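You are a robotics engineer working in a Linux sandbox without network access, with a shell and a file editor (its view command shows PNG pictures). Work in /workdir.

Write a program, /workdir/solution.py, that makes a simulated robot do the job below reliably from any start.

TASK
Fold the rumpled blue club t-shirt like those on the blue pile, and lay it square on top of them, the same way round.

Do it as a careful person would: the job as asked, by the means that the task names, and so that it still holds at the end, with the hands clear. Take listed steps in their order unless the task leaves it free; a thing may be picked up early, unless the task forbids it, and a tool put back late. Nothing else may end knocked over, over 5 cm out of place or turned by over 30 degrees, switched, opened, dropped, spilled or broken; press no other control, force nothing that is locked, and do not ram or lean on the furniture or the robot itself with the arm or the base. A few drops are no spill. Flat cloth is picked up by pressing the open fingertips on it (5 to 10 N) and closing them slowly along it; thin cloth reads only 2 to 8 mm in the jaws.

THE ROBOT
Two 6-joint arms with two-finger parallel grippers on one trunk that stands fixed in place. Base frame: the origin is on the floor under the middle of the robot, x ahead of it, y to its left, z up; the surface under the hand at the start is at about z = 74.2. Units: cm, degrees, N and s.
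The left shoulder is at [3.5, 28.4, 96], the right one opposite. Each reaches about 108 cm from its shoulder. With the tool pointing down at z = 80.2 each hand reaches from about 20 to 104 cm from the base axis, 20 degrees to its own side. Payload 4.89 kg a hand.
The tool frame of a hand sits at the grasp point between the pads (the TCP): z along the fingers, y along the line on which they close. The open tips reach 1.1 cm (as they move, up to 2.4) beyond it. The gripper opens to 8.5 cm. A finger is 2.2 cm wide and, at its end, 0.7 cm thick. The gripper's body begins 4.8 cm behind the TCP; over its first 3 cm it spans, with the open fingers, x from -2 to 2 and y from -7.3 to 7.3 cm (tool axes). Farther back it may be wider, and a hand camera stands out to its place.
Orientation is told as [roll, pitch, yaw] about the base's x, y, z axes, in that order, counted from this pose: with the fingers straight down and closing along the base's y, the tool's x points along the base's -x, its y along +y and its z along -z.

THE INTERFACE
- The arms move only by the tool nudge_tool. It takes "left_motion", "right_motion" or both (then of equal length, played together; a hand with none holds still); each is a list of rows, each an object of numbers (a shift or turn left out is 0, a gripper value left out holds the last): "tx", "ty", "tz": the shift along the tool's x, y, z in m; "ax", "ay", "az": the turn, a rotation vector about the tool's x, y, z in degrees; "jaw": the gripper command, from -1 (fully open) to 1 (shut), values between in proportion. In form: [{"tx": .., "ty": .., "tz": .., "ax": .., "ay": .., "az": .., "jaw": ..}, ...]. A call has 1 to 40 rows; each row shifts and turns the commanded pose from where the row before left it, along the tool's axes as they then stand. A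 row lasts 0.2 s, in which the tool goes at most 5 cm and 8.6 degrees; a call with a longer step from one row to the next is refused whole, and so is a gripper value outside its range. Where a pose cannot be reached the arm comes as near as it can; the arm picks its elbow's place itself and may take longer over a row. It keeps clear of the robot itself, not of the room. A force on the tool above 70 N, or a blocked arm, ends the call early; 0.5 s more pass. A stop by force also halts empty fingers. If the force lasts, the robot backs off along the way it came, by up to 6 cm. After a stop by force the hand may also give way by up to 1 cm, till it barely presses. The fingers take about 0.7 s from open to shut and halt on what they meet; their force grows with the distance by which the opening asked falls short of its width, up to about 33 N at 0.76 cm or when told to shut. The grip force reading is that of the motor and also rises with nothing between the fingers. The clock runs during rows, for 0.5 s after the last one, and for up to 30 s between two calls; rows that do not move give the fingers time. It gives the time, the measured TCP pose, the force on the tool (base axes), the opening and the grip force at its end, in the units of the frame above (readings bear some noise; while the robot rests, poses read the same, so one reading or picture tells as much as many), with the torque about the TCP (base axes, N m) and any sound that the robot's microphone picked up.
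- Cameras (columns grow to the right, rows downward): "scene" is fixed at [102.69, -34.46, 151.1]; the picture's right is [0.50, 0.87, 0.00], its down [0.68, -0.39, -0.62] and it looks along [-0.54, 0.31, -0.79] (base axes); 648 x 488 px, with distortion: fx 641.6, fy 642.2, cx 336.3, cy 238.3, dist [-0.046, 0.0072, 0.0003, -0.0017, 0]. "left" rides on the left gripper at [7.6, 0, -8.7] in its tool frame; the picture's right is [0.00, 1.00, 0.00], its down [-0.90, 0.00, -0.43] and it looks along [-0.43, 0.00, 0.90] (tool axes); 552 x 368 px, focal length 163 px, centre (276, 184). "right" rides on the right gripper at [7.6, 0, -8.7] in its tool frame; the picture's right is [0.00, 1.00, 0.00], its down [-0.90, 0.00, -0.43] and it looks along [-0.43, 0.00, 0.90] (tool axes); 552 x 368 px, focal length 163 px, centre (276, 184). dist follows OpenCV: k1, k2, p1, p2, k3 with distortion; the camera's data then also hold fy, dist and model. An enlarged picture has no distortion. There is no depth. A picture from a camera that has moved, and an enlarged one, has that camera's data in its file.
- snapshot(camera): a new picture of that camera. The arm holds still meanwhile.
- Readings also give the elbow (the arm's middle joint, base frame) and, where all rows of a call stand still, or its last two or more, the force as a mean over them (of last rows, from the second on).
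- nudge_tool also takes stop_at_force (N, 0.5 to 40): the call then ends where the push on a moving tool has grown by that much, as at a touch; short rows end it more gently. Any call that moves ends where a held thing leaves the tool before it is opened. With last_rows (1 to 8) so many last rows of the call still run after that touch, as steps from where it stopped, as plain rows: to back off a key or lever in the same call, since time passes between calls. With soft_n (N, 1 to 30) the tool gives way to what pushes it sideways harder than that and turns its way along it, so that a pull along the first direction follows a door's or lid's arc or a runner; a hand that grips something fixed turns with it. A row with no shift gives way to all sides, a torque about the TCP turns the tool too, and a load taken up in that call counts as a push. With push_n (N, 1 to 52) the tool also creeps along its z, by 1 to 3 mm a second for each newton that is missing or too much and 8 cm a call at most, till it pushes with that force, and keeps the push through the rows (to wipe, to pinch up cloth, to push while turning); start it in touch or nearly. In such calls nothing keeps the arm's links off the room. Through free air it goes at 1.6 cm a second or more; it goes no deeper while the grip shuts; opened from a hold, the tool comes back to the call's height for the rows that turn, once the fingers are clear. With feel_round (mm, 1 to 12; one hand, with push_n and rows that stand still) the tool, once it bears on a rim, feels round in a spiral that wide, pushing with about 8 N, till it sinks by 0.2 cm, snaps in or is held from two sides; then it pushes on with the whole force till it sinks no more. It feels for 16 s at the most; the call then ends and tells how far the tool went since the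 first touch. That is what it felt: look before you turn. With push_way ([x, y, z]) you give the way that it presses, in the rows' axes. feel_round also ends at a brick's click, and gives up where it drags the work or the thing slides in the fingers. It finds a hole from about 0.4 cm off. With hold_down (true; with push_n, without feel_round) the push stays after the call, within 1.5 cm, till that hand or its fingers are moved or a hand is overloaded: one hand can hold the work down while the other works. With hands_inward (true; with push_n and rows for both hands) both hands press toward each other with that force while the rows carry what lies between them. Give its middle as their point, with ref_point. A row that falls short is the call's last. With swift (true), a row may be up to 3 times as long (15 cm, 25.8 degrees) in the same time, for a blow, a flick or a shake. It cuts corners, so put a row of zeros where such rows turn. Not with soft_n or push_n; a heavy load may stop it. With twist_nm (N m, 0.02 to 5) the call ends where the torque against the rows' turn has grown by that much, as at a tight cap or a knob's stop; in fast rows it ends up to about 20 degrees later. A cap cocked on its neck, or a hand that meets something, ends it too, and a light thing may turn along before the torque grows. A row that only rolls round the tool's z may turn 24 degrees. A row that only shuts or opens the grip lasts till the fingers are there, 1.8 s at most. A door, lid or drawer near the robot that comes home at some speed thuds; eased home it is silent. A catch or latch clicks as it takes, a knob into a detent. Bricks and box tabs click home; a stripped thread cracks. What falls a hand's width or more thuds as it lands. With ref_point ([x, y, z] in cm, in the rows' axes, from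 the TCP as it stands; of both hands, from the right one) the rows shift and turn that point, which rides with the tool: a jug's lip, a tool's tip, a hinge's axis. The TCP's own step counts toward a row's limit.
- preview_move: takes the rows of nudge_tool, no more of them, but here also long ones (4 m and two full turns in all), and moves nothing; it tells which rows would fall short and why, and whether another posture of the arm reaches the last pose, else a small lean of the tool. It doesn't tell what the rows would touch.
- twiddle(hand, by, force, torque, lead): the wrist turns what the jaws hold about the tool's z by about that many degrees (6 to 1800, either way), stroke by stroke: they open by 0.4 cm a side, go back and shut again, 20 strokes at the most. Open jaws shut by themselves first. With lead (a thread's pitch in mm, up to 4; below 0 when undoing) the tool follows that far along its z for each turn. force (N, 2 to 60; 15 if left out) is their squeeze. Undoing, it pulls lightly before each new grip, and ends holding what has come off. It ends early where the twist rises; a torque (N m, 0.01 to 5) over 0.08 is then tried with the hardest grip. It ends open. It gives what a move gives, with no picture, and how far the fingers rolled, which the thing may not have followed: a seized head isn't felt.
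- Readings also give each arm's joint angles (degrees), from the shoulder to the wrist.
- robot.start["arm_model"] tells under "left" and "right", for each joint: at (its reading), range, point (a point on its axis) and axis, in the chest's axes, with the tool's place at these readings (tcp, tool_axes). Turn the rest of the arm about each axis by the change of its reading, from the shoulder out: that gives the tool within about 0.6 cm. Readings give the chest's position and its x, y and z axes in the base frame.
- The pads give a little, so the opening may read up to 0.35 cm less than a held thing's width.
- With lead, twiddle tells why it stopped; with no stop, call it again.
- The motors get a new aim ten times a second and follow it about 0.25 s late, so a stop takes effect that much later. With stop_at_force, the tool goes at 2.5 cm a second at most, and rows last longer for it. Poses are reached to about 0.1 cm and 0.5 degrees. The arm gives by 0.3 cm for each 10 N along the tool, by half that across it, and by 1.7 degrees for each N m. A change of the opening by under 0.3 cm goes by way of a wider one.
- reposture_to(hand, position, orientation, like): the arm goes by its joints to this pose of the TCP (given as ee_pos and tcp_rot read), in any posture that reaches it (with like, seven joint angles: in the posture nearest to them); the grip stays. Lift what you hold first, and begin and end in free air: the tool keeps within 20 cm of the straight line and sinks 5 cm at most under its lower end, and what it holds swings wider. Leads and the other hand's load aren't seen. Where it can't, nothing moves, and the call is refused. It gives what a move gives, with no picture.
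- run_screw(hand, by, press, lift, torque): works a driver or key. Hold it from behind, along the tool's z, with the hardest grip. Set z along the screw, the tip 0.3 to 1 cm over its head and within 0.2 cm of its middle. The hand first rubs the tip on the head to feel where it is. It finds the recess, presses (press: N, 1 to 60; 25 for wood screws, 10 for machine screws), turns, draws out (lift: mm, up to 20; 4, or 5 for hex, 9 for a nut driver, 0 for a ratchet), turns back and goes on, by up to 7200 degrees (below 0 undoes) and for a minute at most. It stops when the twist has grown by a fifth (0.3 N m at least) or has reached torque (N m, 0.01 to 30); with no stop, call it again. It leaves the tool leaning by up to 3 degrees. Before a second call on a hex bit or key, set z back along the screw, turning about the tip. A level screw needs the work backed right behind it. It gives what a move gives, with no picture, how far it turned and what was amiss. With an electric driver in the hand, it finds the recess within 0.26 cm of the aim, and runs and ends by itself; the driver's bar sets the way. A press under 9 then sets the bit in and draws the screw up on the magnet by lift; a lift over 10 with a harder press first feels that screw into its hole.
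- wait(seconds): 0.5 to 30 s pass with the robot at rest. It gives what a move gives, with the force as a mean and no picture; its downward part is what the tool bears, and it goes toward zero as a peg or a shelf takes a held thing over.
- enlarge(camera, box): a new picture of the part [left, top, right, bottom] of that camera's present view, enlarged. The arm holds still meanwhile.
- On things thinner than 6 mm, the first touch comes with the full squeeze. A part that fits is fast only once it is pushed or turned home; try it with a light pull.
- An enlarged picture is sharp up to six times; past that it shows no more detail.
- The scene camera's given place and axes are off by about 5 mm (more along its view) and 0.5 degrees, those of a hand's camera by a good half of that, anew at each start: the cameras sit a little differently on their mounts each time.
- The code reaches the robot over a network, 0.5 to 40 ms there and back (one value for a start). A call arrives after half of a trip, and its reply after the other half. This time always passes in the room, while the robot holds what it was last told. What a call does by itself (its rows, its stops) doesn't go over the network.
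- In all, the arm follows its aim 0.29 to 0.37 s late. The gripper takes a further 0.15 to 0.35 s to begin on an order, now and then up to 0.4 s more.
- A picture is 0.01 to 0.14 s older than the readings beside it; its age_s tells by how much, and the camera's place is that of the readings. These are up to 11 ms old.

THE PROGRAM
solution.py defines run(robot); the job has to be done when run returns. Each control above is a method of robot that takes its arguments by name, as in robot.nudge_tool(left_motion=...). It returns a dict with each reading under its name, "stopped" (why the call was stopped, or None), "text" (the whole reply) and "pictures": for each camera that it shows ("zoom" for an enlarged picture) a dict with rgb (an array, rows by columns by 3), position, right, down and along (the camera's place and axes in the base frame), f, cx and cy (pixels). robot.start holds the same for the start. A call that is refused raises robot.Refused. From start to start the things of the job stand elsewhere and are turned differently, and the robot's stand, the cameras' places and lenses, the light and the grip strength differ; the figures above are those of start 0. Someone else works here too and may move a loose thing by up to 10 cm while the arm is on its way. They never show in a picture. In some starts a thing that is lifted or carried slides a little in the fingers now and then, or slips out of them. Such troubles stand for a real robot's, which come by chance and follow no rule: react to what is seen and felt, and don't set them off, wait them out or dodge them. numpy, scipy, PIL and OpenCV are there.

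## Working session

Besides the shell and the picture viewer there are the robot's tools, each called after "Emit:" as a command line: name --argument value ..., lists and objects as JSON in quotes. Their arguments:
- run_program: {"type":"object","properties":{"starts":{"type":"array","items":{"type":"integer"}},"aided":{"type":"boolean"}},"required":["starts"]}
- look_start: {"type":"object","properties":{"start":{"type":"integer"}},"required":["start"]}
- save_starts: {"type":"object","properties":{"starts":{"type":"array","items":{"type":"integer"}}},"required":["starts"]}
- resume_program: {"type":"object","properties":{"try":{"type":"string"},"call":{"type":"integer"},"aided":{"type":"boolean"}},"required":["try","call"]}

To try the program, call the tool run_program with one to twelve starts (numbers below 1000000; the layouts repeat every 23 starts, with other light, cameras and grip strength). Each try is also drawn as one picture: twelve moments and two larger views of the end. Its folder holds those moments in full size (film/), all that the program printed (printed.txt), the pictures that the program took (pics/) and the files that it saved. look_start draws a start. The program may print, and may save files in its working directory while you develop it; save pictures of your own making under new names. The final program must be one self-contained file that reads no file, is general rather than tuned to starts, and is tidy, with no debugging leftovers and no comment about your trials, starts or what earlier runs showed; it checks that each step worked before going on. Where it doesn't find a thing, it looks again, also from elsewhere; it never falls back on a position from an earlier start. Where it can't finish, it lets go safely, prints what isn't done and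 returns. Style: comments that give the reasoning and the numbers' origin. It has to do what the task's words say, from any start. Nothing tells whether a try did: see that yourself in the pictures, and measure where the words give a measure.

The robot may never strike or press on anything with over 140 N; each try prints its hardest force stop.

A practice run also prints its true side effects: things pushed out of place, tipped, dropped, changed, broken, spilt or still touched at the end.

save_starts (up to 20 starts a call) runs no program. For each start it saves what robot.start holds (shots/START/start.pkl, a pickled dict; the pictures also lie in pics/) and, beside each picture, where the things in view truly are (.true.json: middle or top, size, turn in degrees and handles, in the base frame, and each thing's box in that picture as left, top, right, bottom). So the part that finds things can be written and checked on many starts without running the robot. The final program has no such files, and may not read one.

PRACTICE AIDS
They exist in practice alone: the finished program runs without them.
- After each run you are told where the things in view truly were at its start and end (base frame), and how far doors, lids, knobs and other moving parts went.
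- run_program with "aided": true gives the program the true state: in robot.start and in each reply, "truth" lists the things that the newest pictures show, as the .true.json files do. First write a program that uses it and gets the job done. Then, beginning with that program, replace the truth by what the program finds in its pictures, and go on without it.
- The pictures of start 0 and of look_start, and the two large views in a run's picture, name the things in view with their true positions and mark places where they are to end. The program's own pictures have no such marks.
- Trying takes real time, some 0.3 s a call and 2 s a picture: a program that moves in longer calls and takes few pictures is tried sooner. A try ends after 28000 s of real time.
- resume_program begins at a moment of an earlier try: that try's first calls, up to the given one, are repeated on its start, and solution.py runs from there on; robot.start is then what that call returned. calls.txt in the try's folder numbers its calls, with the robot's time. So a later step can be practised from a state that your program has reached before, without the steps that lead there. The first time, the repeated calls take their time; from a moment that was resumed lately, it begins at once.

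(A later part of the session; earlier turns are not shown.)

View /workdir/dev/m.png

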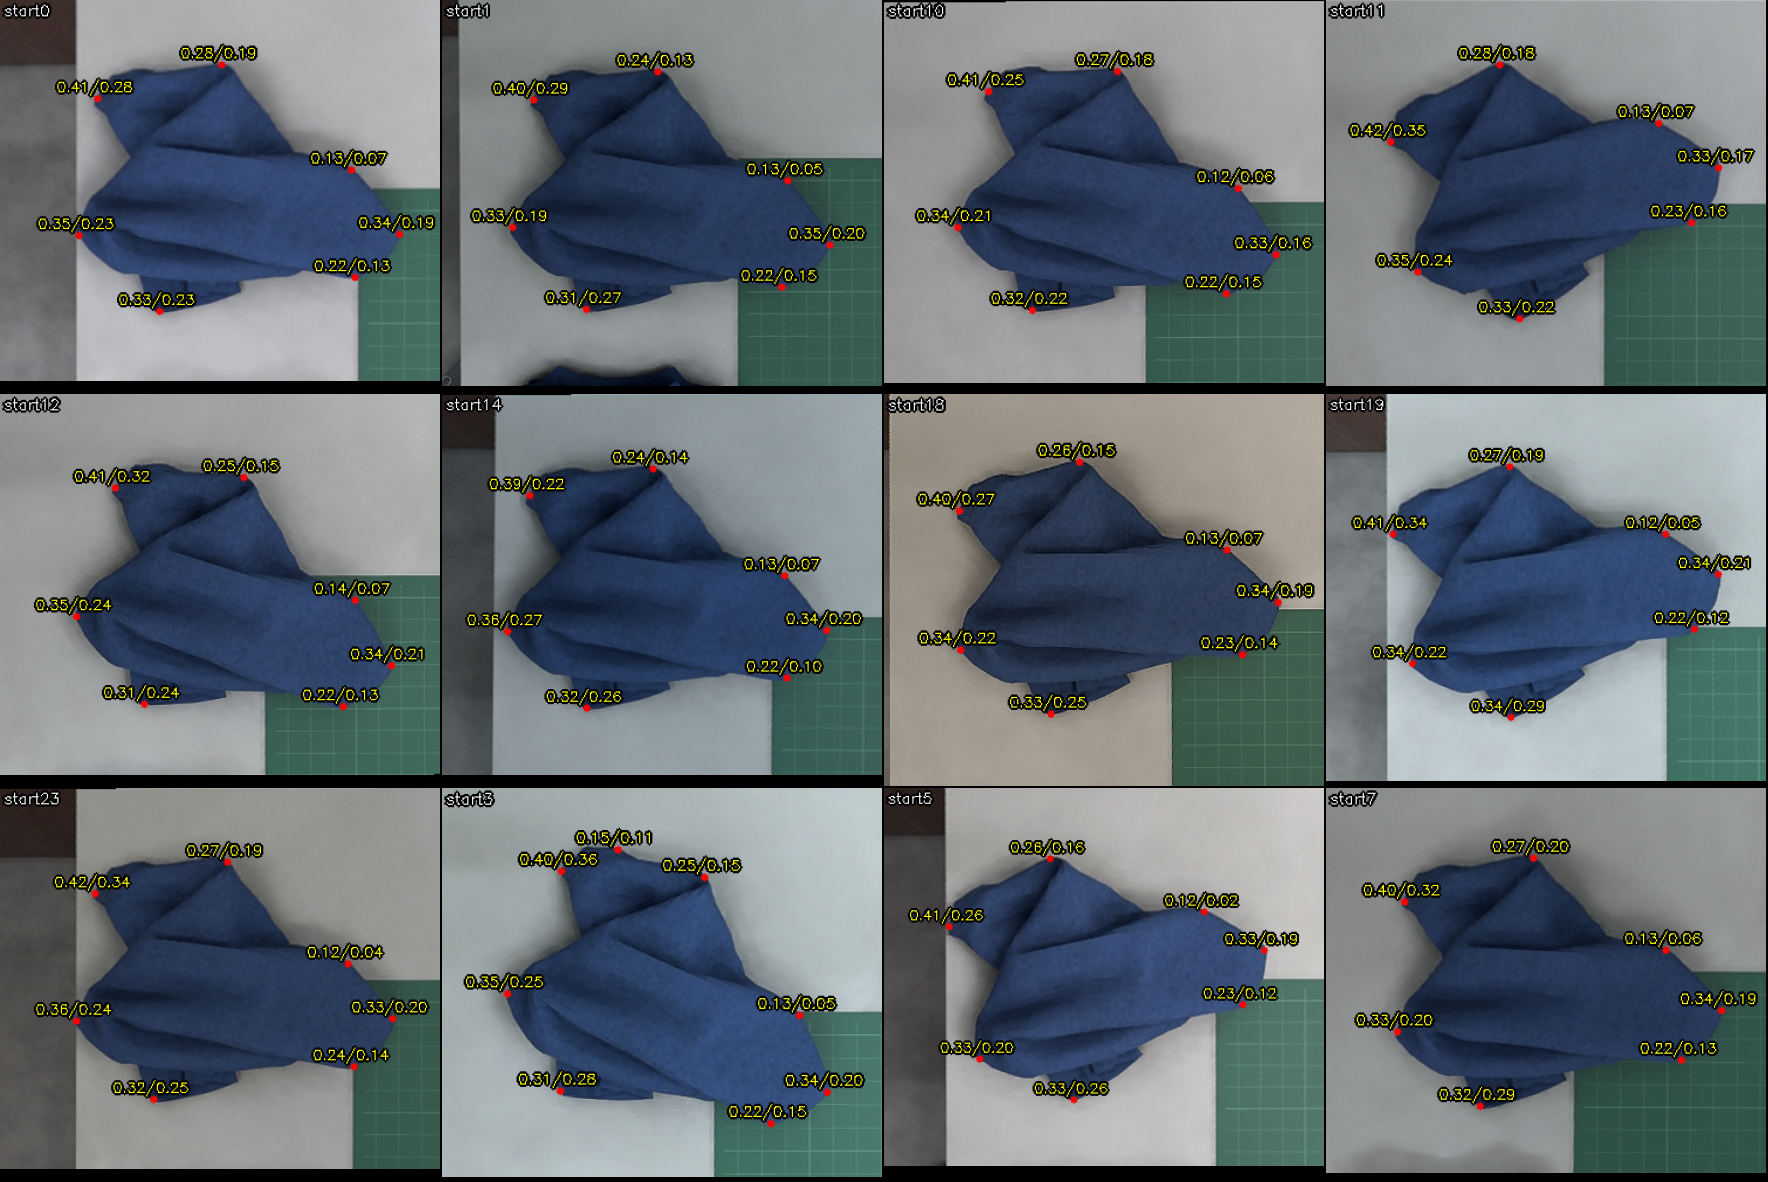

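```bash
cd /workdir; ls; wc -l src/*.py dev/*.py; cat src/a_head.py src/b_arms.py
```

```text
dev
pics
runs
shots
solution.py
src
start0
   62 src/a_head.py
  258 src/b_arms.py
  152 src/c_eyes.py
  299 src/d_shirt.py
   11 src/dev_hooks.py
  117 src/e_bench.py
  146 src/f_holds.py
  115 src/g_hands.py
  294 src/z_job.py
   10 dev/build.py
   25 dev/col.py
    4 dev/ed.py
   37 dev/exp.py
   95 dev/fake.py
   18 dev/grid.py
   17 dev/last.py
  120 dev/lib.py
   17 dev/mont.py
   21 dev/off.py
   30 dev/reach.py
   26 dev/sheet.py
   12 dev/t.py
   26 dev/vis.py
   28 dev/x_gap.py
    9 dev/x_survey.py
 1949 total
"""Fold the rumpled club t-shirt and lay it square on the blue pile.

Units are cm, degrees and N.
"""
import itertools

import cv2
import numpy as np
from scipy import ndimage, optimize
from scipy.spatial.transform import Rotation

HANDS = ("left", "right")
TABLE = 74.2                # height of the mat, as the task gives it
PILE_TOP = TABLE + 4.0      # two folded shirts of 2 cm each


def vec(*numbers):
    return np.array(numbers, float)


def unit(v):
    return v / max(np.linalg.norm(v), 1e-9)


def heading(degrees):
    a = np.radians(degrees)
    return np.stack([np.cos(a), np.sin(a)], -1)


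def bearing(v):
    return np.degrees(np.arctan2(v[..., 1], v[..., 0]))


def wrap(degrees):
    return (degrees + 180) % 360 - 180


def across(v):
    """The vector turned a quarter turn to the left."""
    return np.stack([-v[..., 1], v[..., 0]], -1)


def turned(points, degrees):
    c, s = heading(degrees)
    return points @ np.array([[c, s], [-s, c]])


def length(v):
    return np.linalg.norm(v, axis=-1)


def grid(*axes):
    """All combinations of the given values, one to a row."""
    return np.stack(np.meshgrid(*axes, indexing="ij"), -1).reshape(-1, len(axes)).astype(float)


class Mishap(Exception):
    """A step did not go as planned; the shirt has to be looked at again."""


class Stuck(Exception):
    """The job cannot go on."""
# ---------------------------------------------------------------- the arms
# A pose is [x, y, z, yaw, lean x, lean y]: the point between the shut fingertips, the turn of
# the upright tool, and how far the fingers then slant towards x and y. Such poses can be
# blended linearly. The jaws close across the yaw; the camera sits against it.

TIP = 2.4                               # shut fingertips beyond the TCP
UPRIGHT = np.diag([-1.0, 1.0, -1.0])    # the tool's axes at no turn
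CAMERA = vec(7.6, 0, -8.7 - TIP)        # from the fingertips, in tool axes
# From robot.start["arm_model"]: upper arm, forearm, side step, wrist, wrist to fingertips.
UPPER, FORE, OFFSET, WRIST, TOOL = 42.5, 39.2, 13.4, 10.0, 24.2 + TIP
SPAN = (20.0, UPPER + FORE - 1.2)       # shoulder to wrist, short of folded up and of straight
# Corners of the gripper's body, of the camera and of the flange, from the fingertips.
SHELL = np.vstack([grid([-2, 2], [-5, 5], [-7.2]), grid([10], [-2.5, 2.5], [-9.5, -13]),
                   grid([-4.5, 4.5], [-4.5, 4.5], [-14])])
# Balls on the hand, and the radii of all balls from the shoulder out. They hold the room that
# the robot itself keeps between its arms, as preview_move reports it.
ON_HAND = np.array([[0, 0, -21], [0, 0, -15], [0, 0, -9.5], [0, 0, -3.5], CAMERA])
RADII = np.float32([7.5, 7, 6.5, 8, 9.7, 8.7, 7.5, 5.8, 5.8, 5.8, 5.8, 6, 5.5, 5.7, 5.5,
                    4.8, 4.8, 5, 3.3, 4])


def room_between(left, right):
    """The least distance between two sets of balls."""
    squares = (np.sum(left ** 2, -1)[..., None] + np.sum(right ** 2, -1)[..., None, :]
               - 2 * left @ np.swapaxes(right, -1, -2))
    return np.min(np.sqrt(np.maximum(squares, 0)) - RADII[:, None] - RADII, (-1, -2))


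def tool_axes(poses):
    poses = np.atleast_2d(poses)
    zero = np.zeros(len(poses))
    lean = Rotation.from_rotvec(np.c_[poses[:, 5], -poses[:, 4], zero], degrees=True)
    yaw = Rotation.from_rotvec(np.c_[zero, zero, poses[:, 3]], degrees=True)
    return (lean * yaw).as_matrix() @ UPRIGHT


def raised(pose, by):
    return pose + vec(0, 0, by, 0, 0, 0)


class Arm:
    """What one arm can reach, worked out for many poses at once."""

    def __init__(self, side, root):
        self.side, self.root = side, root
        self.ground = lambda points: TABLE

    def distance(self, points):
        return length(points[..., :2] - self.root[:2])

    def solve(self, poses):
        """The elbow-up posture for each pose, and whether it is within the joints' ranges."""
        poses = np.atleast_2d(poses)
        axes = tool_axes(poses)
        tool = axes[:, :, 2]
        hub = poses[:, :3] - TOOL * tool - self.root
        radius = np.maximum(length(hub[:, :2]), OFFSET + 1e-6)
        swing = bearing(hub) + self.side * np.degrees(np.arcsin(OFFSET / radius))
        out = np.c_[heading(swing), np.zeros(len(poses))]
        link = np.cross(tool, np.c_[across(out), np.zeros(len(poses))])
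        bent = length(link)             # near 0 the wrist is singular
        link /= np.maximum(bent, 1e-6)[:, None]
        wrist = hub - WRIST * link
        ahead = np.sum(wrist * out, 1)
        span = np.hypot(ahead, wrist[:, 2])
        cosine = (span ** 2 + UPPER ** 2 - FORE ** 2) / (2 * span * UPPER)
        lift = np.arctan2(wrist[:, 2], ahead) + np.arccos(np.clip(cosine, -1, 1))
        up = vec(0, 0, 1)
        elbow = UPPER * (np.cos(lift)[:, None] * out + np.sin(lift)[:, None] * up)
        fore_end = ahead[:, None] * out + wrist[:, 2:] * up
        joints = np.stack([elbow, fore_end, wrist, hub], 1) + self.root
        # The last joint's turn, counted on past 180 degrees as the pose's yaw is.
        roll = np.degrees(np.arctan2(np.sum(np.cross(link, axes[:, :, 0]) * tool, 1),
                                     -np.sum(link * axes[:, :, 0], 1)))
        rough = poses[:, 3] - self.facing(poses)
        roll = rough + wrap(roll - rough)
        within = ((span > SPAN[0]) & (span < SPAN[1]) & (ahead > 8) & (radius > OFFSET + 6)
                  & (bent > 0.35) & (np.abs(roll) < 168))
        return axes, joints, within

    def facing(self, poses):
        """The yaw at which the last joint stands about in the middle of its range."""
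        return bearing(poses[..., :2] - self.root[:2]) + self.side * 12

    def unwound(self, poses):
        """The same poses, with the yaw counted from that middle."""
        poses = np.array(poses, float)
        middle = self.facing(poses)
        poses[..., 3] = middle + wrap(poses[..., 3] - middle)
        return poses

    def fits(self, poses):
        """Within reach, with the gripper's body and camera clear of the table and the pile."""
        poses = np.atleast_2d(poses)
        axes, _, within = self.solve(poses)
        shell = poses[:, None, :3] + np.einsum("nij,kj->nki", axes, SHELL)
        return within & np.all(shell[..., 2] > self.ground(shell[..., :2]) + 1.2, 1)

    def reaching(self, pose):
        """The pose, slanted outwards as little as its reach needs, and failing that drawn in."""
        if self.fits(pose)[0]:
            return pose
        out = unit(pose[:2] - self.root[:2])
        for shifts in ([0], sorted(range(-40, 25), key=abs)):
            options = grid(shifts, np.arange(0, 72, 3))
            poses = np.tile(pose, (len(options), 1))
            poses[:, :2] += options[:, :1] * out
            poses[:, 4:] = options[:, 1:] * out
            middle = self.facing(poses)
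            poses[:, 3] = np.clip(poses[:, 3], middle - 160, middle + 160)
            good = self.fits(poses)
            if good.any():
                return poses[np.argmax(good)]
        raise Mishap("a pose is out of reach")

    def balls(self, poses):
        """Centres of the balls that cover the arm, for each pose."""
        poses = np.atleast_2d(poses)
        axes, joints, _ = self.solve(poses)
        elbow, fore_end, wrist, hub = np.moveaxis(joints, 1, 0)
        # The upper arm lies as far to the side of the forearm as the wrist does.
        inward = OFFSET * np.c_[-self.side * across(heading(bearing(elbow + fore_end - 2 * self.root))),
                                np.zeros(len(poses))]
        links = ([self.root + inward + k * (elbow - self.root) for k in np.linspace(0, 1, 6)]
                 + [elbow + k * (fore_end - elbow) for k in np.linspace(0, 1, 6)]
                 + [(fore_end + wrist) / 2, wrist, hub])
        hand = poses[:, None, :3] + np.einsum("nij,kj->nki", axes, ON_HAND)
        return np.float32(np.concatenate([np.stack(links, 1), hand], 1))


class Rig:
    """The robot's arms and cameras, in a working frame that can be laid on the mat."""

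    def __init__(self, robot):
        self.robot, self.reading = robot, robot.start
        self.opening = {h: robot.start[h + "_grip_width"] for h in HANDS}
        self.set_frame(vec(0, 0), 0)

    def set_frame(self, origin, angle):
        self.origin = vec(*origin, 0)
        self.turn = Rotation.from_euler("z", -angle, degrees=True).as_matrix()
        start = self.robot.start
        self.arms = {}
        for hand, side in zip(HANDS, (1, -1)):
            root = vec(*start["chest position"]) + start["arm_model"][hand]["point"][0]
            self.arms[hand] = Arm(side, self.local(root))
        self.aim = {h: self.arms[h].unwound(self.measured(h)) for h in HANDS}

    def local(self, point):
        return self.turn @ (np.asarray(point, float) - self.origin)

    def measured(self, hand):
        turn = Rotation.from_euler("xyz", self.reading[hand + "_tcp_rot"], degrees=True)
        axes = self.turn @ turn.as_matrix() @ UPRIGHT
        tool = axes[:, 2]
        lean = unit(tool[:2]) * np.degrees(np.arccos(np.clip(-tool[2], -1, 1)))
        upright = Rotation.from_rotvec([-lean[1], lean[0], 0], degrees=True).as_matrix() @ axes
        return vec(*self.local(self.reading[hand + "_ee_pos"]) + TIP * tool,
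                   bearing(-upright[:, 0]), *lean)

    def force(self, hand):
        return self.turn @ self.reading[hand + "_wrist_force"]

    def width(self, hand):
        return self.reading[hand + "_grip_width"]

    def idle(self, hand):
        """Beside the trunk and well above the table, out of the other hand's view and way."""
        arm = self.arms[hand]
        place = self.local([38, 56 * arm.side, 108])
        return arm.unwound(vec(*place, bearing(self.turn[:, 0]), 0, 0))

    def gap(self, left, right):
        """The least room between the two arms, for each pair of poses."""
        return room_between(self.arms["left"].balls(left), self.arms["right"].balls(right))

    def rows(self, hand, start, end, count, opening):
        poses = np.linspace(start, end, count + 1)
        axes = tool_axes(poses)
        shifts = np.diff(poses[:, :3] - TIP * axes[:, :, 2], axis=0) / 100
        shifts = np.einsum("nji,nj->ni", axes[:-1], shifts)
        turns = Rotation.from_matrix(axes[:-1].transpose(0, 2, 1) @ axes[1:]).as_rotvec(True)
        rows = [dict(zip(("tx", "ty", "tz", "ax", "ay", "az"), map(float, row)))
                for row in np.c_[shifts, turns].round(6)]
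        if opening is not None:
            widths = np.linspace(self.opening[hand], opening, count + 1)[1:]
            for row, width in zip(rows, widths):
                row["jaw"] = float(np.clip(1 - width / 4.25, -1, 1))
            self.opening[hand] = opening
        return rows

    def move(self, *legs, **options):
        """Play legs in one go. A leg gives poses by hand, and may give "opening" (of these
        hands' jaws, in cm), "step" (cm a row) and "rows" (the least number of them).
        Returns why the robot stopped early, if it did."""
        hands = [h for h in HANDS if any(h in leg for leg in legs)]
        rows = {h: [] for h in hands}
        for leg in legs:
            ends = {h: leg.get(h, self.aim[h]) for h in hands}
            count = leg.get("rows", 1)
            for hand, end in ends.items():
                change = end - self.aim[hand]
                turn = abs(change[3]) + length(change[4:])
                shift = length(change[:3]) + TIP * np.radians(length(change[4:]))
                count = max(count, int(np.ceil(max(shift / leg.get("step", 4.9), turn / 8.5))))
            for hand, end in ends.items():
                opening = leg.get("opening") if hand in leg else None
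                rows[hand] += self.rows(hand, self.aim[hand], end, count, opening)
                self.aim[hand] = end
        for first in range(0, len(rows[hands[0]]), 40):
            motions = {h + "_motion": rows[h][first:first + 40] for h in hands}
            self.reading = self.robot.nudge_tool(**motions, **options)
            if self.reading["stopped"]:
                break
        dev_move(self, hands, len(rows[hands[0]]), options)  # DEV
        stopped = self.reading["stopped"]
        for hand in hands:
            pose, aim = self.measured(hand), self.aim[hand]
            pose[3] = aim[3] + wrap(pose[3] - aim[3])
            if not stopped and length(pose[:3] - aim[:3]) > 2.0:
                stopped = "fell short"
            # Rows are relative, so small errors add up; only a loaded arm is off its aim.
            if stopped or "push_n" in options or length(self.force(hand)) < 2.5:
                self.aim[hand] = pose
        return stopped

    def route(self, hand, end):
        """Waypoints through free air: up, across and down."""
        arm, start = self.arms[hand], self.aim[hand]
        ends = np.array([start, end])
        ends[:, 2] = np.maximum(ends[:, 2], TABLE + 11)     # over the pile and the heap
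        return np.array([start] + [arm.reaching(p) for p in np.linspace(*ends, 5)] + [end])

    def travel(self, ends, opening=None):
        """Empty hands to their poses; together if they keep apart, else one after the other."""
        routes = {h: self.route(h, ends[h]) if h in ends else np.tile(self.aim[h], (7, 1))
                  for h in HANDS}
        left, right = routes["left"], routes["right"]
        stay = lambda pose: np.tile(pose, (6, 1))
        orders = [(left, right),
                  (np.vstack([left, stay(left[-1])]), np.vstack([stay(right[0]), right])),
                  (np.vstack([stay(left[0]), left]), np.vstack([right, stay(right[-1])]))]
        rooms = [min(self.gap(a[1:], b[1:]).min(), 3.0) for a, b in orders]
        if max(rooms) < -1:
            raise Mishap("the arms would meet")
        poses = dict(zip(HANDS, orders[int(np.argmax(rooms))]))
        legs = [{h: poses[h][k] for h in ends} for k in range(1, len(poses["left"]))
                if any(length(poses[h][k] - poses[h][k - 1]) > 0.01 for h in ends)]
        legs = legs or [dict(ends)]
        legs[min(1, len(legs) - 1)]["opening"] = opening
        stopped = self.move(*legs)
        if stopped:
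            raise Mishap("on the way: " + stopped)

    def camera(self, picture):
        """A picture with its camera's place and axes in the working frame."""
        axes = {k: self.turn @ picture[k] for k in ("right", "down", "along")}
        return dict(picture, position=self.local(picture["position"]), **axes)
```

```bash
cd /workdir; cat src/c_eyes.py src/d_shirt.py
```

```text
# ---------------------------------------------------------------- pictures

CLEAR_ROWS = 200        # in a hand camera's picture the fingers begin below this row


def project(camera, points):
    offset = np.asarray(points, float) - camera["position"]
    depth = np.maximum(offset @ camera["along"], 1e-3)
    return np.stack([camera["cx"] + camera["f"] * (offset @ camera["right"]) / depth,
                     camera["cy"] + camera["f"] * (offset @ camera["down"]) / depth], -1)


def at_height(points, z):
    return np.concatenate([points, np.full(points.shape[:-1] + (1,), z)], -1)


def hand_camera(pose):
    """Where the hand's camera would be at this pose (the task's figures for its mount)."""
    axes = tool_axes(pose)[0]
    return dict(position=pose[:3] + axes @ CAMERA, right=axes[:, 1], f=163, cx=276, cy=184,
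                down=axes @ vec(-0.9, 0, -0.43), along=axes @ vec(-0.43, 0, 0.9))


def corners(low, high):
    return np.array([low, [high[0], low[1]], high, [low[0], high[1]]], float)


def disc(radius):
    size = 2 * int(round(radius)) + 1
    return cv2.getStructuringElement(cv2.MORPH_ELLIPSE, (size, size))


def morph(mask, kind, radius):
    return cv2.morphologyEx(mask.astype(np.uint8), kind, disc(radius)).astype(bool)


class Chart:
    """A raster over a rectangle of the table; rows run along x and columns along y."""

    def __init__(self, low, high, scale):
        self.low, self.scale = np.asarray(low, float), scale
        self.shape = tuple(np.ceil((high - self.low) * scale).astype(int))

    def points(self):
        return self.place(np.moveaxis(np.indices(self.shape), 0, -1))

    def place(self, cells):
        return self.low + (cells + 0.5) / self.scale

    def cells(self, points):
        return (points - self.low) * self.scale - 0.5

    def read(self, raster, points):
        where = np.moveaxis(self.cells(np.atleast_2d(points)), -1, 0)
        return ndimage.map_coordinates(raster, where, order=1, mode="nearest", output=float)

    def fill(self, polygon):
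        mask = np.zeros(self.shape, np.uint8)
        cv2.fillPoly(mask, [np.int32(self.cells(polygon)[:, ::-1] * 16)], 1, shift=4)
        return mask.astype(bool)

    def outside(self, mask):
        """Signed distance from the mask's edge in cm, negative within."""
        distance = ndimage.distance_transform_edt
        return np.where(mask, 0.5 - distance(mask), distance(~mask) - 0.5) / self.scale

    def outline(self, mask):
        found, _ = cv2.findContours(mask.astype(np.uint8), cv2.RETR_EXTERNAL, cv2.CHAIN_APPROX_NONE)
        return self.place(max(found, key=len)[:, 0, ::-1])

    def patches(self, mask, least):
        """The mask's connected parts of at least this many square cm, largest first."""
        labels, _ = ndimage.label(mask)
        areas = np.bincount(labels.ravel())[1:] / self.scale ** 2
        return [labels == k + 1 for k in np.argsort(-areas) if areas[k] >= least]


def hull(points):
    return cv2.convexHull(np.float32(points))[:, 0].astype(float)


class View(Chart):
    """A picture laid flat on a level plane, and its colours."""

    def __init__(self, camera, low, high, z, scale, last_row=None):
        super().__init__(low, high, scale)
        self.eye, self.z = camera["position"], z
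        pixels = np.float32(project(camera, at_height(self.points(), z)) - 0.5)
        rows, columns = camera["rgb"].shape[:2]
        self.seen = np.all((pixels >= 0) & (pixels <= [columns - 1, last_row or rows - 1]), -1)
        pixels[~self.seen] = -9
        self.rgb = cv2.remap(camera["rgb"], pixels, None, cv2.INTER_CUBIC)
        smooth = cv2.GaussianBlur(np.float32(self.rgb), (0, 0), 0.8) + 2
        # Logs of colour ratios do not depend on shade. Red against green is about -0.5 on the
        # mat, -0.35 on the shirt and 0 on the table; blue against green -0.1, 0.45 and 0.05.
        red, blue = np.log(smooth[..., 0] / smooth[..., 1]), np.log(smooth[..., 2] / smooth[..., 1])
        self.green = self.seen & (red < -0.28) & (blue < 0.16) & (smooth[..., 1] > 30)
        if self.green.sum() > 60 * scale ** 2:      # the mat tells this camera's colour cast
            red -= np.median(red[self.green]) + 0.52
            blue -= np.median(blue[self.green]) + 0.10
        self.shade = np.log(smooth.sum(-1))
        self.blue = self.seen & (blue > 0.19) & (blue - red > 0.42)
        self.yellow = self.seen & (red > 0) & (blue < -0.35)
        self.pale = self.seen & ~self.blue & (red > -0.22) & (smooth[..., 1] > 50)

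    def hidden_by(self, polygon, top):
        """The part of this view that is covered by an upright block."""
        stretch = (self.eye[2] - self.z) / (self.eye[2] - top)
        return self.fill(hull(np.vstack([polygon, self.eye[:2] + (polygon - self.eye[:2]) * stretch])))


def viewpoint(arm, low, high):
    """The pose from which the camera sees the rectangle most nearly from above, and how far
    off its middle that is. The picture is clear from 23 degrees behind the fingers' line to 31
    ahead of it, and far wider sideways."""
    middle = (low + high) / 2
    height = max(26.0, 1.02 * (high - low)[0], 0.45 * (high - low)[1])
    inward = unit(arm.root[:2] - middle)
    for offset in sorted(range(-30, 70, 3), key=abs):
        eye = middle + offset * inward
        angles = np.degrees(np.arctan2(vec(low[0], high[0]) - eye[0], height))
        sideways = np.degrees(np.arctan2(middle[1] - eye[1], height))
        for roll in (0, 0.5, 1):
            pose = vec(0, 0, 0, 0, angles.mean() - 4, roll * sideways)
            pose[:3] = vec(*eye, TABLE + height) - tool_axes(pose)[0] @ CAMERA
            pose = arm.unwound(pose)
            if arm.fits(pose)[0]:
                return pose, abs(offset)
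    return None, np.inf


def look(rig, low, high, z=TABLE, scale=5):
    """A view of the rectangle, by the hand that is placed better, with the other out of it."""
    options = {h: viewpoint(rig.arms[h], low, high) for h in HANDS}
    hand = min(HANDS, key=lambda h: options[h][1] + 0.1 * rig.arms[h].distance((low + high) / 2))
    if options[hand][0] is None:
        raise Stuck("no hand can look there")
    rig.travel({h: options[h][0] if h == hand else rig.idle(h) for h in HANDS})
    return glance(rig, hand, low, high, z, scale)


def glance(rig, hand, low, high, z, scale):
    """A view of the rectangle from where the hand is."""
    pixels = project(hand_camera(rig.aim[hand]), at_height(corners(low, high), z))
    first = np.clip(pixels.min(0) - 3, 0, [512, CLEAR_ROWS - 40])
    last = np.clip(pixels.max(0) + 3, first + 30, [552, CLEAR_ROWS])
    reply = rig.robot.enlarge(camera=hand, box=[int(k) for k in (*first, *last)])
    camera = rig.camera(reply["pictures"]["zoom"])
    last_row = camera["cy"] + (CLEAR_ROWS - 184) * camera["f"] / 163
    view = View(camera, low, high, z, scale, min(last_row, len(camera["rgb"]) - 1))
    dev_view(view, camera)  # DEV
    return view
# ---------------------------------------------------------------- the shirt
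# The pattern was measured in pictures of the shirt lying flat. Its origin is the shirt's middle,
# with x towards the collar and y across.

NECK, HEM, FLANK = 22.0, -22.0, 15.5
HALF = np.array([(20.5, 0), (20.9, 3), (NECK, 5.3), (18.2, 12.3), (12.5, 23), (3.8, 19.2),
                 (4.6, FLANK), (HEM, FLANK)])
PRINT = vec(6.0, 0)         # middle of the train and its lettering
PRINT_AREA = 98.0
CREASE = 9.3                # the shirts on the pile are folded this far from the middle line
PACK = vec(22.9, 18.9)      # their length and width


def both_sides(half):
    return np.vstack([half, half[::-1] * [1, -1]])


class Shape(Chart):
    """A polygon with its distance field and evenly spaced points along its edge."""

    def __init__(self, polygon):
        super().__init__(polygon.min(0) - 15, polygon.max(0) + 15, 4)
        self.mask = self.fill(polygon)
        self.field = self.outside(self.mask)
        self.edge = self.outline(self.mask)[::5]

    def distance(self, points):
        return self.read(self.field, points)


PATTERN = Shape(both_sides(HALF))
PACKED = Shape(both_sides(np.vstack([HALF[:3], (19.8, CREASE), (NECK - PACK[0], CREASE)])))


def with_print(view, blue):
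    """The cloth with its print filled in, and the print alone. The print's widest part is
    5 cm across; pale bays that open to the outside are table, not print."""
    light = view.pale | view.yellow
    pad = 4 * view.scale
    closed = morph(np.pad(blue, pad), cv2.MORPH_CLOSE, 2.8 * view.scale)[pad:-pad, pad:-pad]
    closed = ndimage.binary_fill_holes(closed)
    table = light & ~morph(closed, cv2.MORPH_DILATE, view.scale)
    table = ndimage.binary_dilation(table, np.ones((3, 3)), 3 * view.scale, light)
    marks = light & closed & ~table
    return ndimage.binary_fill_holes(morph(blue | marks, cv2.MORPH_CLOSE, 1)), marks


class Cloth:
    """One patch of blue cloth in a view; it may go on where the view is `hidden`."""

    def __init__(self, view, mask, marks, hidden):
        self.view, self.mask, self.marks = view, mask, marks & mask
        self.points = view.points()[mask]
        self.area = mask.sum() / view.scale ** 2
        self.print_area = self.marks.sum() / view.scale ** 2
        self.edge = view.outline(mask)[::int(0.8 * view.scale)]
        self.field = view.outside(mask)
        self.lenient_field = view.outside(mask | hidden)
        self.true_edge = self.edge[view.read(self.lenient_field, self.edge) > -0.4]

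    def distance(self, points):
        return self.view.read(self.field, points)

    def missing(self, points):
        """How far these points are from any place where the cloth may be."""
        return np.maximum(self.view.read(self.lenient_field, points), 0)

    def print_middle(self):
        return self.view.points()[self.marks].mean(0)

    def near(self, point, radius):
        return self.points[length(self.points - point) < radius]

    def tips(self):
        """Corners that stick out, as (corner, place to pinch it, sharpness from 0 to 1)."""
        found = []
        for corner in hull(self.edge):
            share = len(self.near(corner, 5)) / (np.pi * (5 * self.view.scale) ** 2)
            found.append((corner, self.near(corner, 3.2).mean(0), 1 - 2 * share))
        tips = []
        for tip in sorted(found, key=lambda tip: -tip[2]):
            if all(length(tip[0] - other[0]) > 5 for other in tips):
                tips.append(tip)
        return tips

    def seams(self):
        """How strongly each place looks like the edge of an upper layer: a thin dark line."""
        plain = morph(self.mask & self.view.blue, cv2.MORPH_ERODE, 0.7 * self.view.scale)
        shade = self.view.shade
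        dip = cv2.morphologyEx(shade, cv2.MORPH_BLACKHAT, disc(0.9 * self.view.scale))
        return np.where(plain, dip - np.median(dip[plain]), 0)


def cloths(view, hidden=None):
    """The patches of blue cloth in the view that could be a shirt, largest first."""
    hidden = np.zeros(view.shape, bool) if hidden is None else hidden
    mask, marks = with_print(view, view.blue & ~hidden)
    mask = morph(mask, cv2.MORPH_OPEN, 0.4 * view.scale)
    return [Cloth(view, patch, marks, hidden) for patch in view.patches(mask, 120)]


class Pose2:
    """Where the pattern lies on the table."""

    def __init__(self, angle, middle):
        self.angle, self.middle = angle, np.asarray(middle, float)

    def place(self, points):
        return self.middle + turned(np.asarray(points, float), self.angle)

    def pattern(self, points):
        return turned(points - self.middle, -self.angle)


def settle(residuals, guess, scale=1.0):
    """Least squares that takes little notice of crumpled corners."""
    return optimize.least_squares(residuals, guess, loss="cauchy", f_scale=scale, max_nfev=25,
                                  xtol=1e-3, ftol=1e-3)


def misfit(residuals):
    return float(np.sqrt(np.mean(np.minimum(np.abs(residuals), 4) ** 2)))


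def fit_pack(cloth):
    """The pose of a folded shirt in this patch, and how far its outline is off, in cm."""
    anchor = cloth.print_middle()
    edge = cloth.edge[length(cloth.edge - anchor) < 21]

    def residuals(p):
        pose = Pose2(p[0], p[1:])
        return np.r_[PACKED.distance(pose.pattern(edge)), cloth.missing(pose.place(PACKED.edge))]

    guesses = [vec(a, *(anchor - turned(PRINT, a))) for a in range(0, 360, 10)]
    best = settle(residuals, min(guesses, key=lambda p: misfit(residuals(p))))
    # Other cloth may lie against one side, so the worst third does not count.
    return Pose2(best.x[0], best.x[1:]), np.percentile(np.abs(best.fun), 67)


class Fold(Pose2):
    """The pattern with one straight fold. Its middle lies by the pose; whatever is more than
    `offset` out in the direction `way` is folded over or under as a flap."""

    def __init__(self, p):
        super().__init__(p[0], p[1:3])
        self.way, self.offset = heading(p[3]), p[4]
        self.misfit, self.face_up, self.flap_on_top = np.inf, None, None

    def beyond(self, points):
        return points @ self.way - self.offset

    def mirrored(self, points):
        return points - 2 * self.beyond(points)[..., None] * self.way

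    def folded(self, points):
        points = np.asarray(points, float)
        return np.where(self.beyond(points)[..., None] > 0, self.mirrored(points), points)

    def where(self, points):
        return self.place(self.folded(points))

    def distance(self, points):
        points = self.pattern(points)
        layers = np.minimum(PATTERN.distance(points), PATTERN.distance(self.mirrored(points)))
        return np.maximum(layers, self.beyond(points))

    def clearance(self, points):
        """How far these points of the pattern lie from the other layer; below 0 they overlap."""
        return PATTERN.distance(self.mirrored(np.atleast_2d(points)))


class FoldLibrary:
    """Coarse silhouettes of all single folds, each with its fold along the raster's first row."""

    def __init__(self):
        self.cells = grid(np.arange(0.5, 48), np.arange(-29.5, 30))     # depth, along
        self.lines = [(a, c) for a in range(0, 360, 5)
                      for c in np.arange(0.5, (both_sides(HALF) @ heading(a)).max() + 1, 1.5)]
        self.masks = np.zeros((len(self.lines), len(self.cells)), np.uint8)
        for mask, (angle, offset) in zip(self.masks, self.lines):
            for sign in (-1, 1):
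                points = turned(self.cells * [sign, 1] + [offset, 0], angle)
                cells = np.clip(np.rint(PATTERN.cells(points)).astype(int), 0,
                                np.array(PATTERN.shape) - 1)
                mask |= PATTERN.mask[cells[:, 0], cells[:, 1]]

    def guesses(self, cloth, count):
        """The best matches, trying each long straight side of the patch as the fold."""
        outline = cv2.approxPolyDP(np.float32(hull(cloth.edge)), 1.2, True)[:, 0].astype(float)
        sides = sorted(zip(outline, np.roll(outline, -1, 0)), key=lambda s: -length(s[1] - s[0]))
        centre, masks, found = cloth.points.mean(0), np.float32(self.masks), []
        for start, end in sides[:5]:
            out = unit(across(end - start))
            out *= np.sign(out @ (start - centre))
            foot = centre + out * np.percentile((cloth.points - centre) @ out, 99.5)
            feet = foot + np.arange(-10, 11)[:, None] * across(out)
            spread = turned(self.cells * [-1, 1], bearing(out))
            seen = np.float32(cloth.distance(feet[:, None] + spread) < 0)
            shared = masks @ seen.T
            match = shared / (masks.sum(1)[:, None] + cloth.area - shared)
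            for k in np.argsort(-match.max(1))[:40]:
                angle, offset = self.lines[k]
                middle = feet[np.argmax(match[k])] - offset * out
                found.append((match[k].max(), vec(bearing(out) - angle, *middle, angle, offset)))
        chosen = []
        for _, p in sorted(found, key=lambda f: -f[0]):
            if all(abs(wrap(p[0] - q[0])) > 12 or length(p[1:3] - q[1:3]) > 4
                   or abs(wrap(p[3] - q[3])) > 20 for q in chosen):
                chosen.append(p)
        return chosen[:count]


def fit_fold(cloth, library):
    """The singly folded patterns that match the patch, best first."""
    def residuals(p):
        fold = Fold(p)
        return np.r_[fold.distance(cloth.true_edge), cloth.missing(fold.where(PATTERN.edge))]

    folds = []
    for guess in library.guesses(cloth, 8):
        result = settle(residuals, guess)
        fold = Fold(result.x)
        fold.misfit = misfit(result.fun)
        judge_layers(fold, cloth)
        folds.append(fold)
    return sorted(folds, key=lambda fold: fold.misfit + fold.doubt)


def judge_layers(fold, cloth):
    """Decide from the print and from the layers' edges which layer is on top and which shows
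    its front; `doubt` tells how badly even the best reading agrees with the print."""
    view = cloth.view
    ink = PRINT + grid(np.arange(-5, 5.5), np.arange(-5.5, 6))
    near_print = morph(cloth.marks, cv2.MORPH_DILATE, 1.2 * view.scale)
    seen = view.read(near_print, fold.where(ink)) > 0.5
    stray = 0.0
    if cloth.print_area:
        marks = view.points()[cloth.marks][::5]
        stray = cloth.print_area * np.mean(length(marks[:, None] - fold.where(ink)).min(1) > 2.5)
    seams = ndimage.maximum_filter(cloth.seams(), 2 * view.scale)
    inner = PATTERN.edge[(fold.clearance(PATTERN.edge) < -2)
                         & (cloth.distance(fold.where(PATTERN.edge)) < -1.5)]
    lines = []
    for flap in (False, True):
        points = inner[(fold.beyond(inner) > 0) == flap]
        lines.append(np.sum(np.clip(view.read(seams, fold.where(points)), 0, 0.3) - 0.15)
                     if len(points) else 0.0)
    on_flap, bare = fold.beyond(ink) > 0, fold.clearance(ink) > 0
    readings = []
    for face_up, flap_on_top in itertools.product((False, True), repeat=2):
        shown = (on_flap != face_up) & ((on_flap == flap_on_top) | bare)
        wrong = np.sum(shown != seen) + stray
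        readings.append((wrong - 3 * lines[flap_on_top], wrong, face_up, flap_on_top))
    _, wrong, fold.face_up, fold.flap_on_top = min(readings)
    fold.doubt = max(wrong - 20, 0) / 80


class Spread(Pose2):
    """The shirt face up, with either side open or tucked under. `creases` gives, for each
    tucked side (1 or -1), the crease's distance from the middle line at collar and hem."""

    def __init__(self, p, sides):
        super().__init__(p[0], p[1:3])
        self.creases = {side: p[3 + 2 * k:5 + 2 * k] for k, side in enumerate(sides)}
        self.misfit = np.inf

    def crease(self, side, x):
        at_collar, at_hem = self.creases.get(side, (40, 40))
        return at_hem + (at_collar - at_hem) * (x - HEM) / (NECK - HEM)

    def distance(self, points):
        points = self.pattern(points)
        x, y = points.T
        return np.max([PATTERN.distance(points), y - self.crease(1, x), -y - self.crease(-1, x)], 0)

    def outline(self):
        x, y = PATTERN.edge.T
        return self.place(np.c_[x, np.clip(y, -self.crease(-1, x), self.crease(1, x))])


def fit_spread(cloth):
    """The face-up shirt that matches the patch best, or None if the whole print is not seen."""
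    if not 0.75 * PRINT_AREA < cloth.print_area < 1.3 * PRINT_AREA:
        return None
    anchor, spreads = cloth.print_middle(), []
    for sides in ((), (1,), (-1,), (1, -1)):
        def residuals(p):
            spread = Spread(p, sides)
            return np.r_[spread.distance(cloth.true_edge), cloth.missing(spread.outline()),
                         np.tile(spread.place(PRINT) - anchor, 12)]

        guesses = [vec(a, *(anchor - turned(PRINT, a)), *[CREASE] * 2 * len(sides))
                   for a in range(0, 360, 6)]
        result = settle(residuals, min(guesses, key=lambda p: misfit(residuals(p))))
        spread = Spread(result.x, sides)
        spread.misfit = misfit(result.fun)
        if all(6 < crease.min() and crease.max() < FLANK - 2 for crease in spread.creases.values()):
            spreads.append(spread)
    return min(spreads, key=lambda spread: spread.misfit + 0.1 * len(spread.creases))
```

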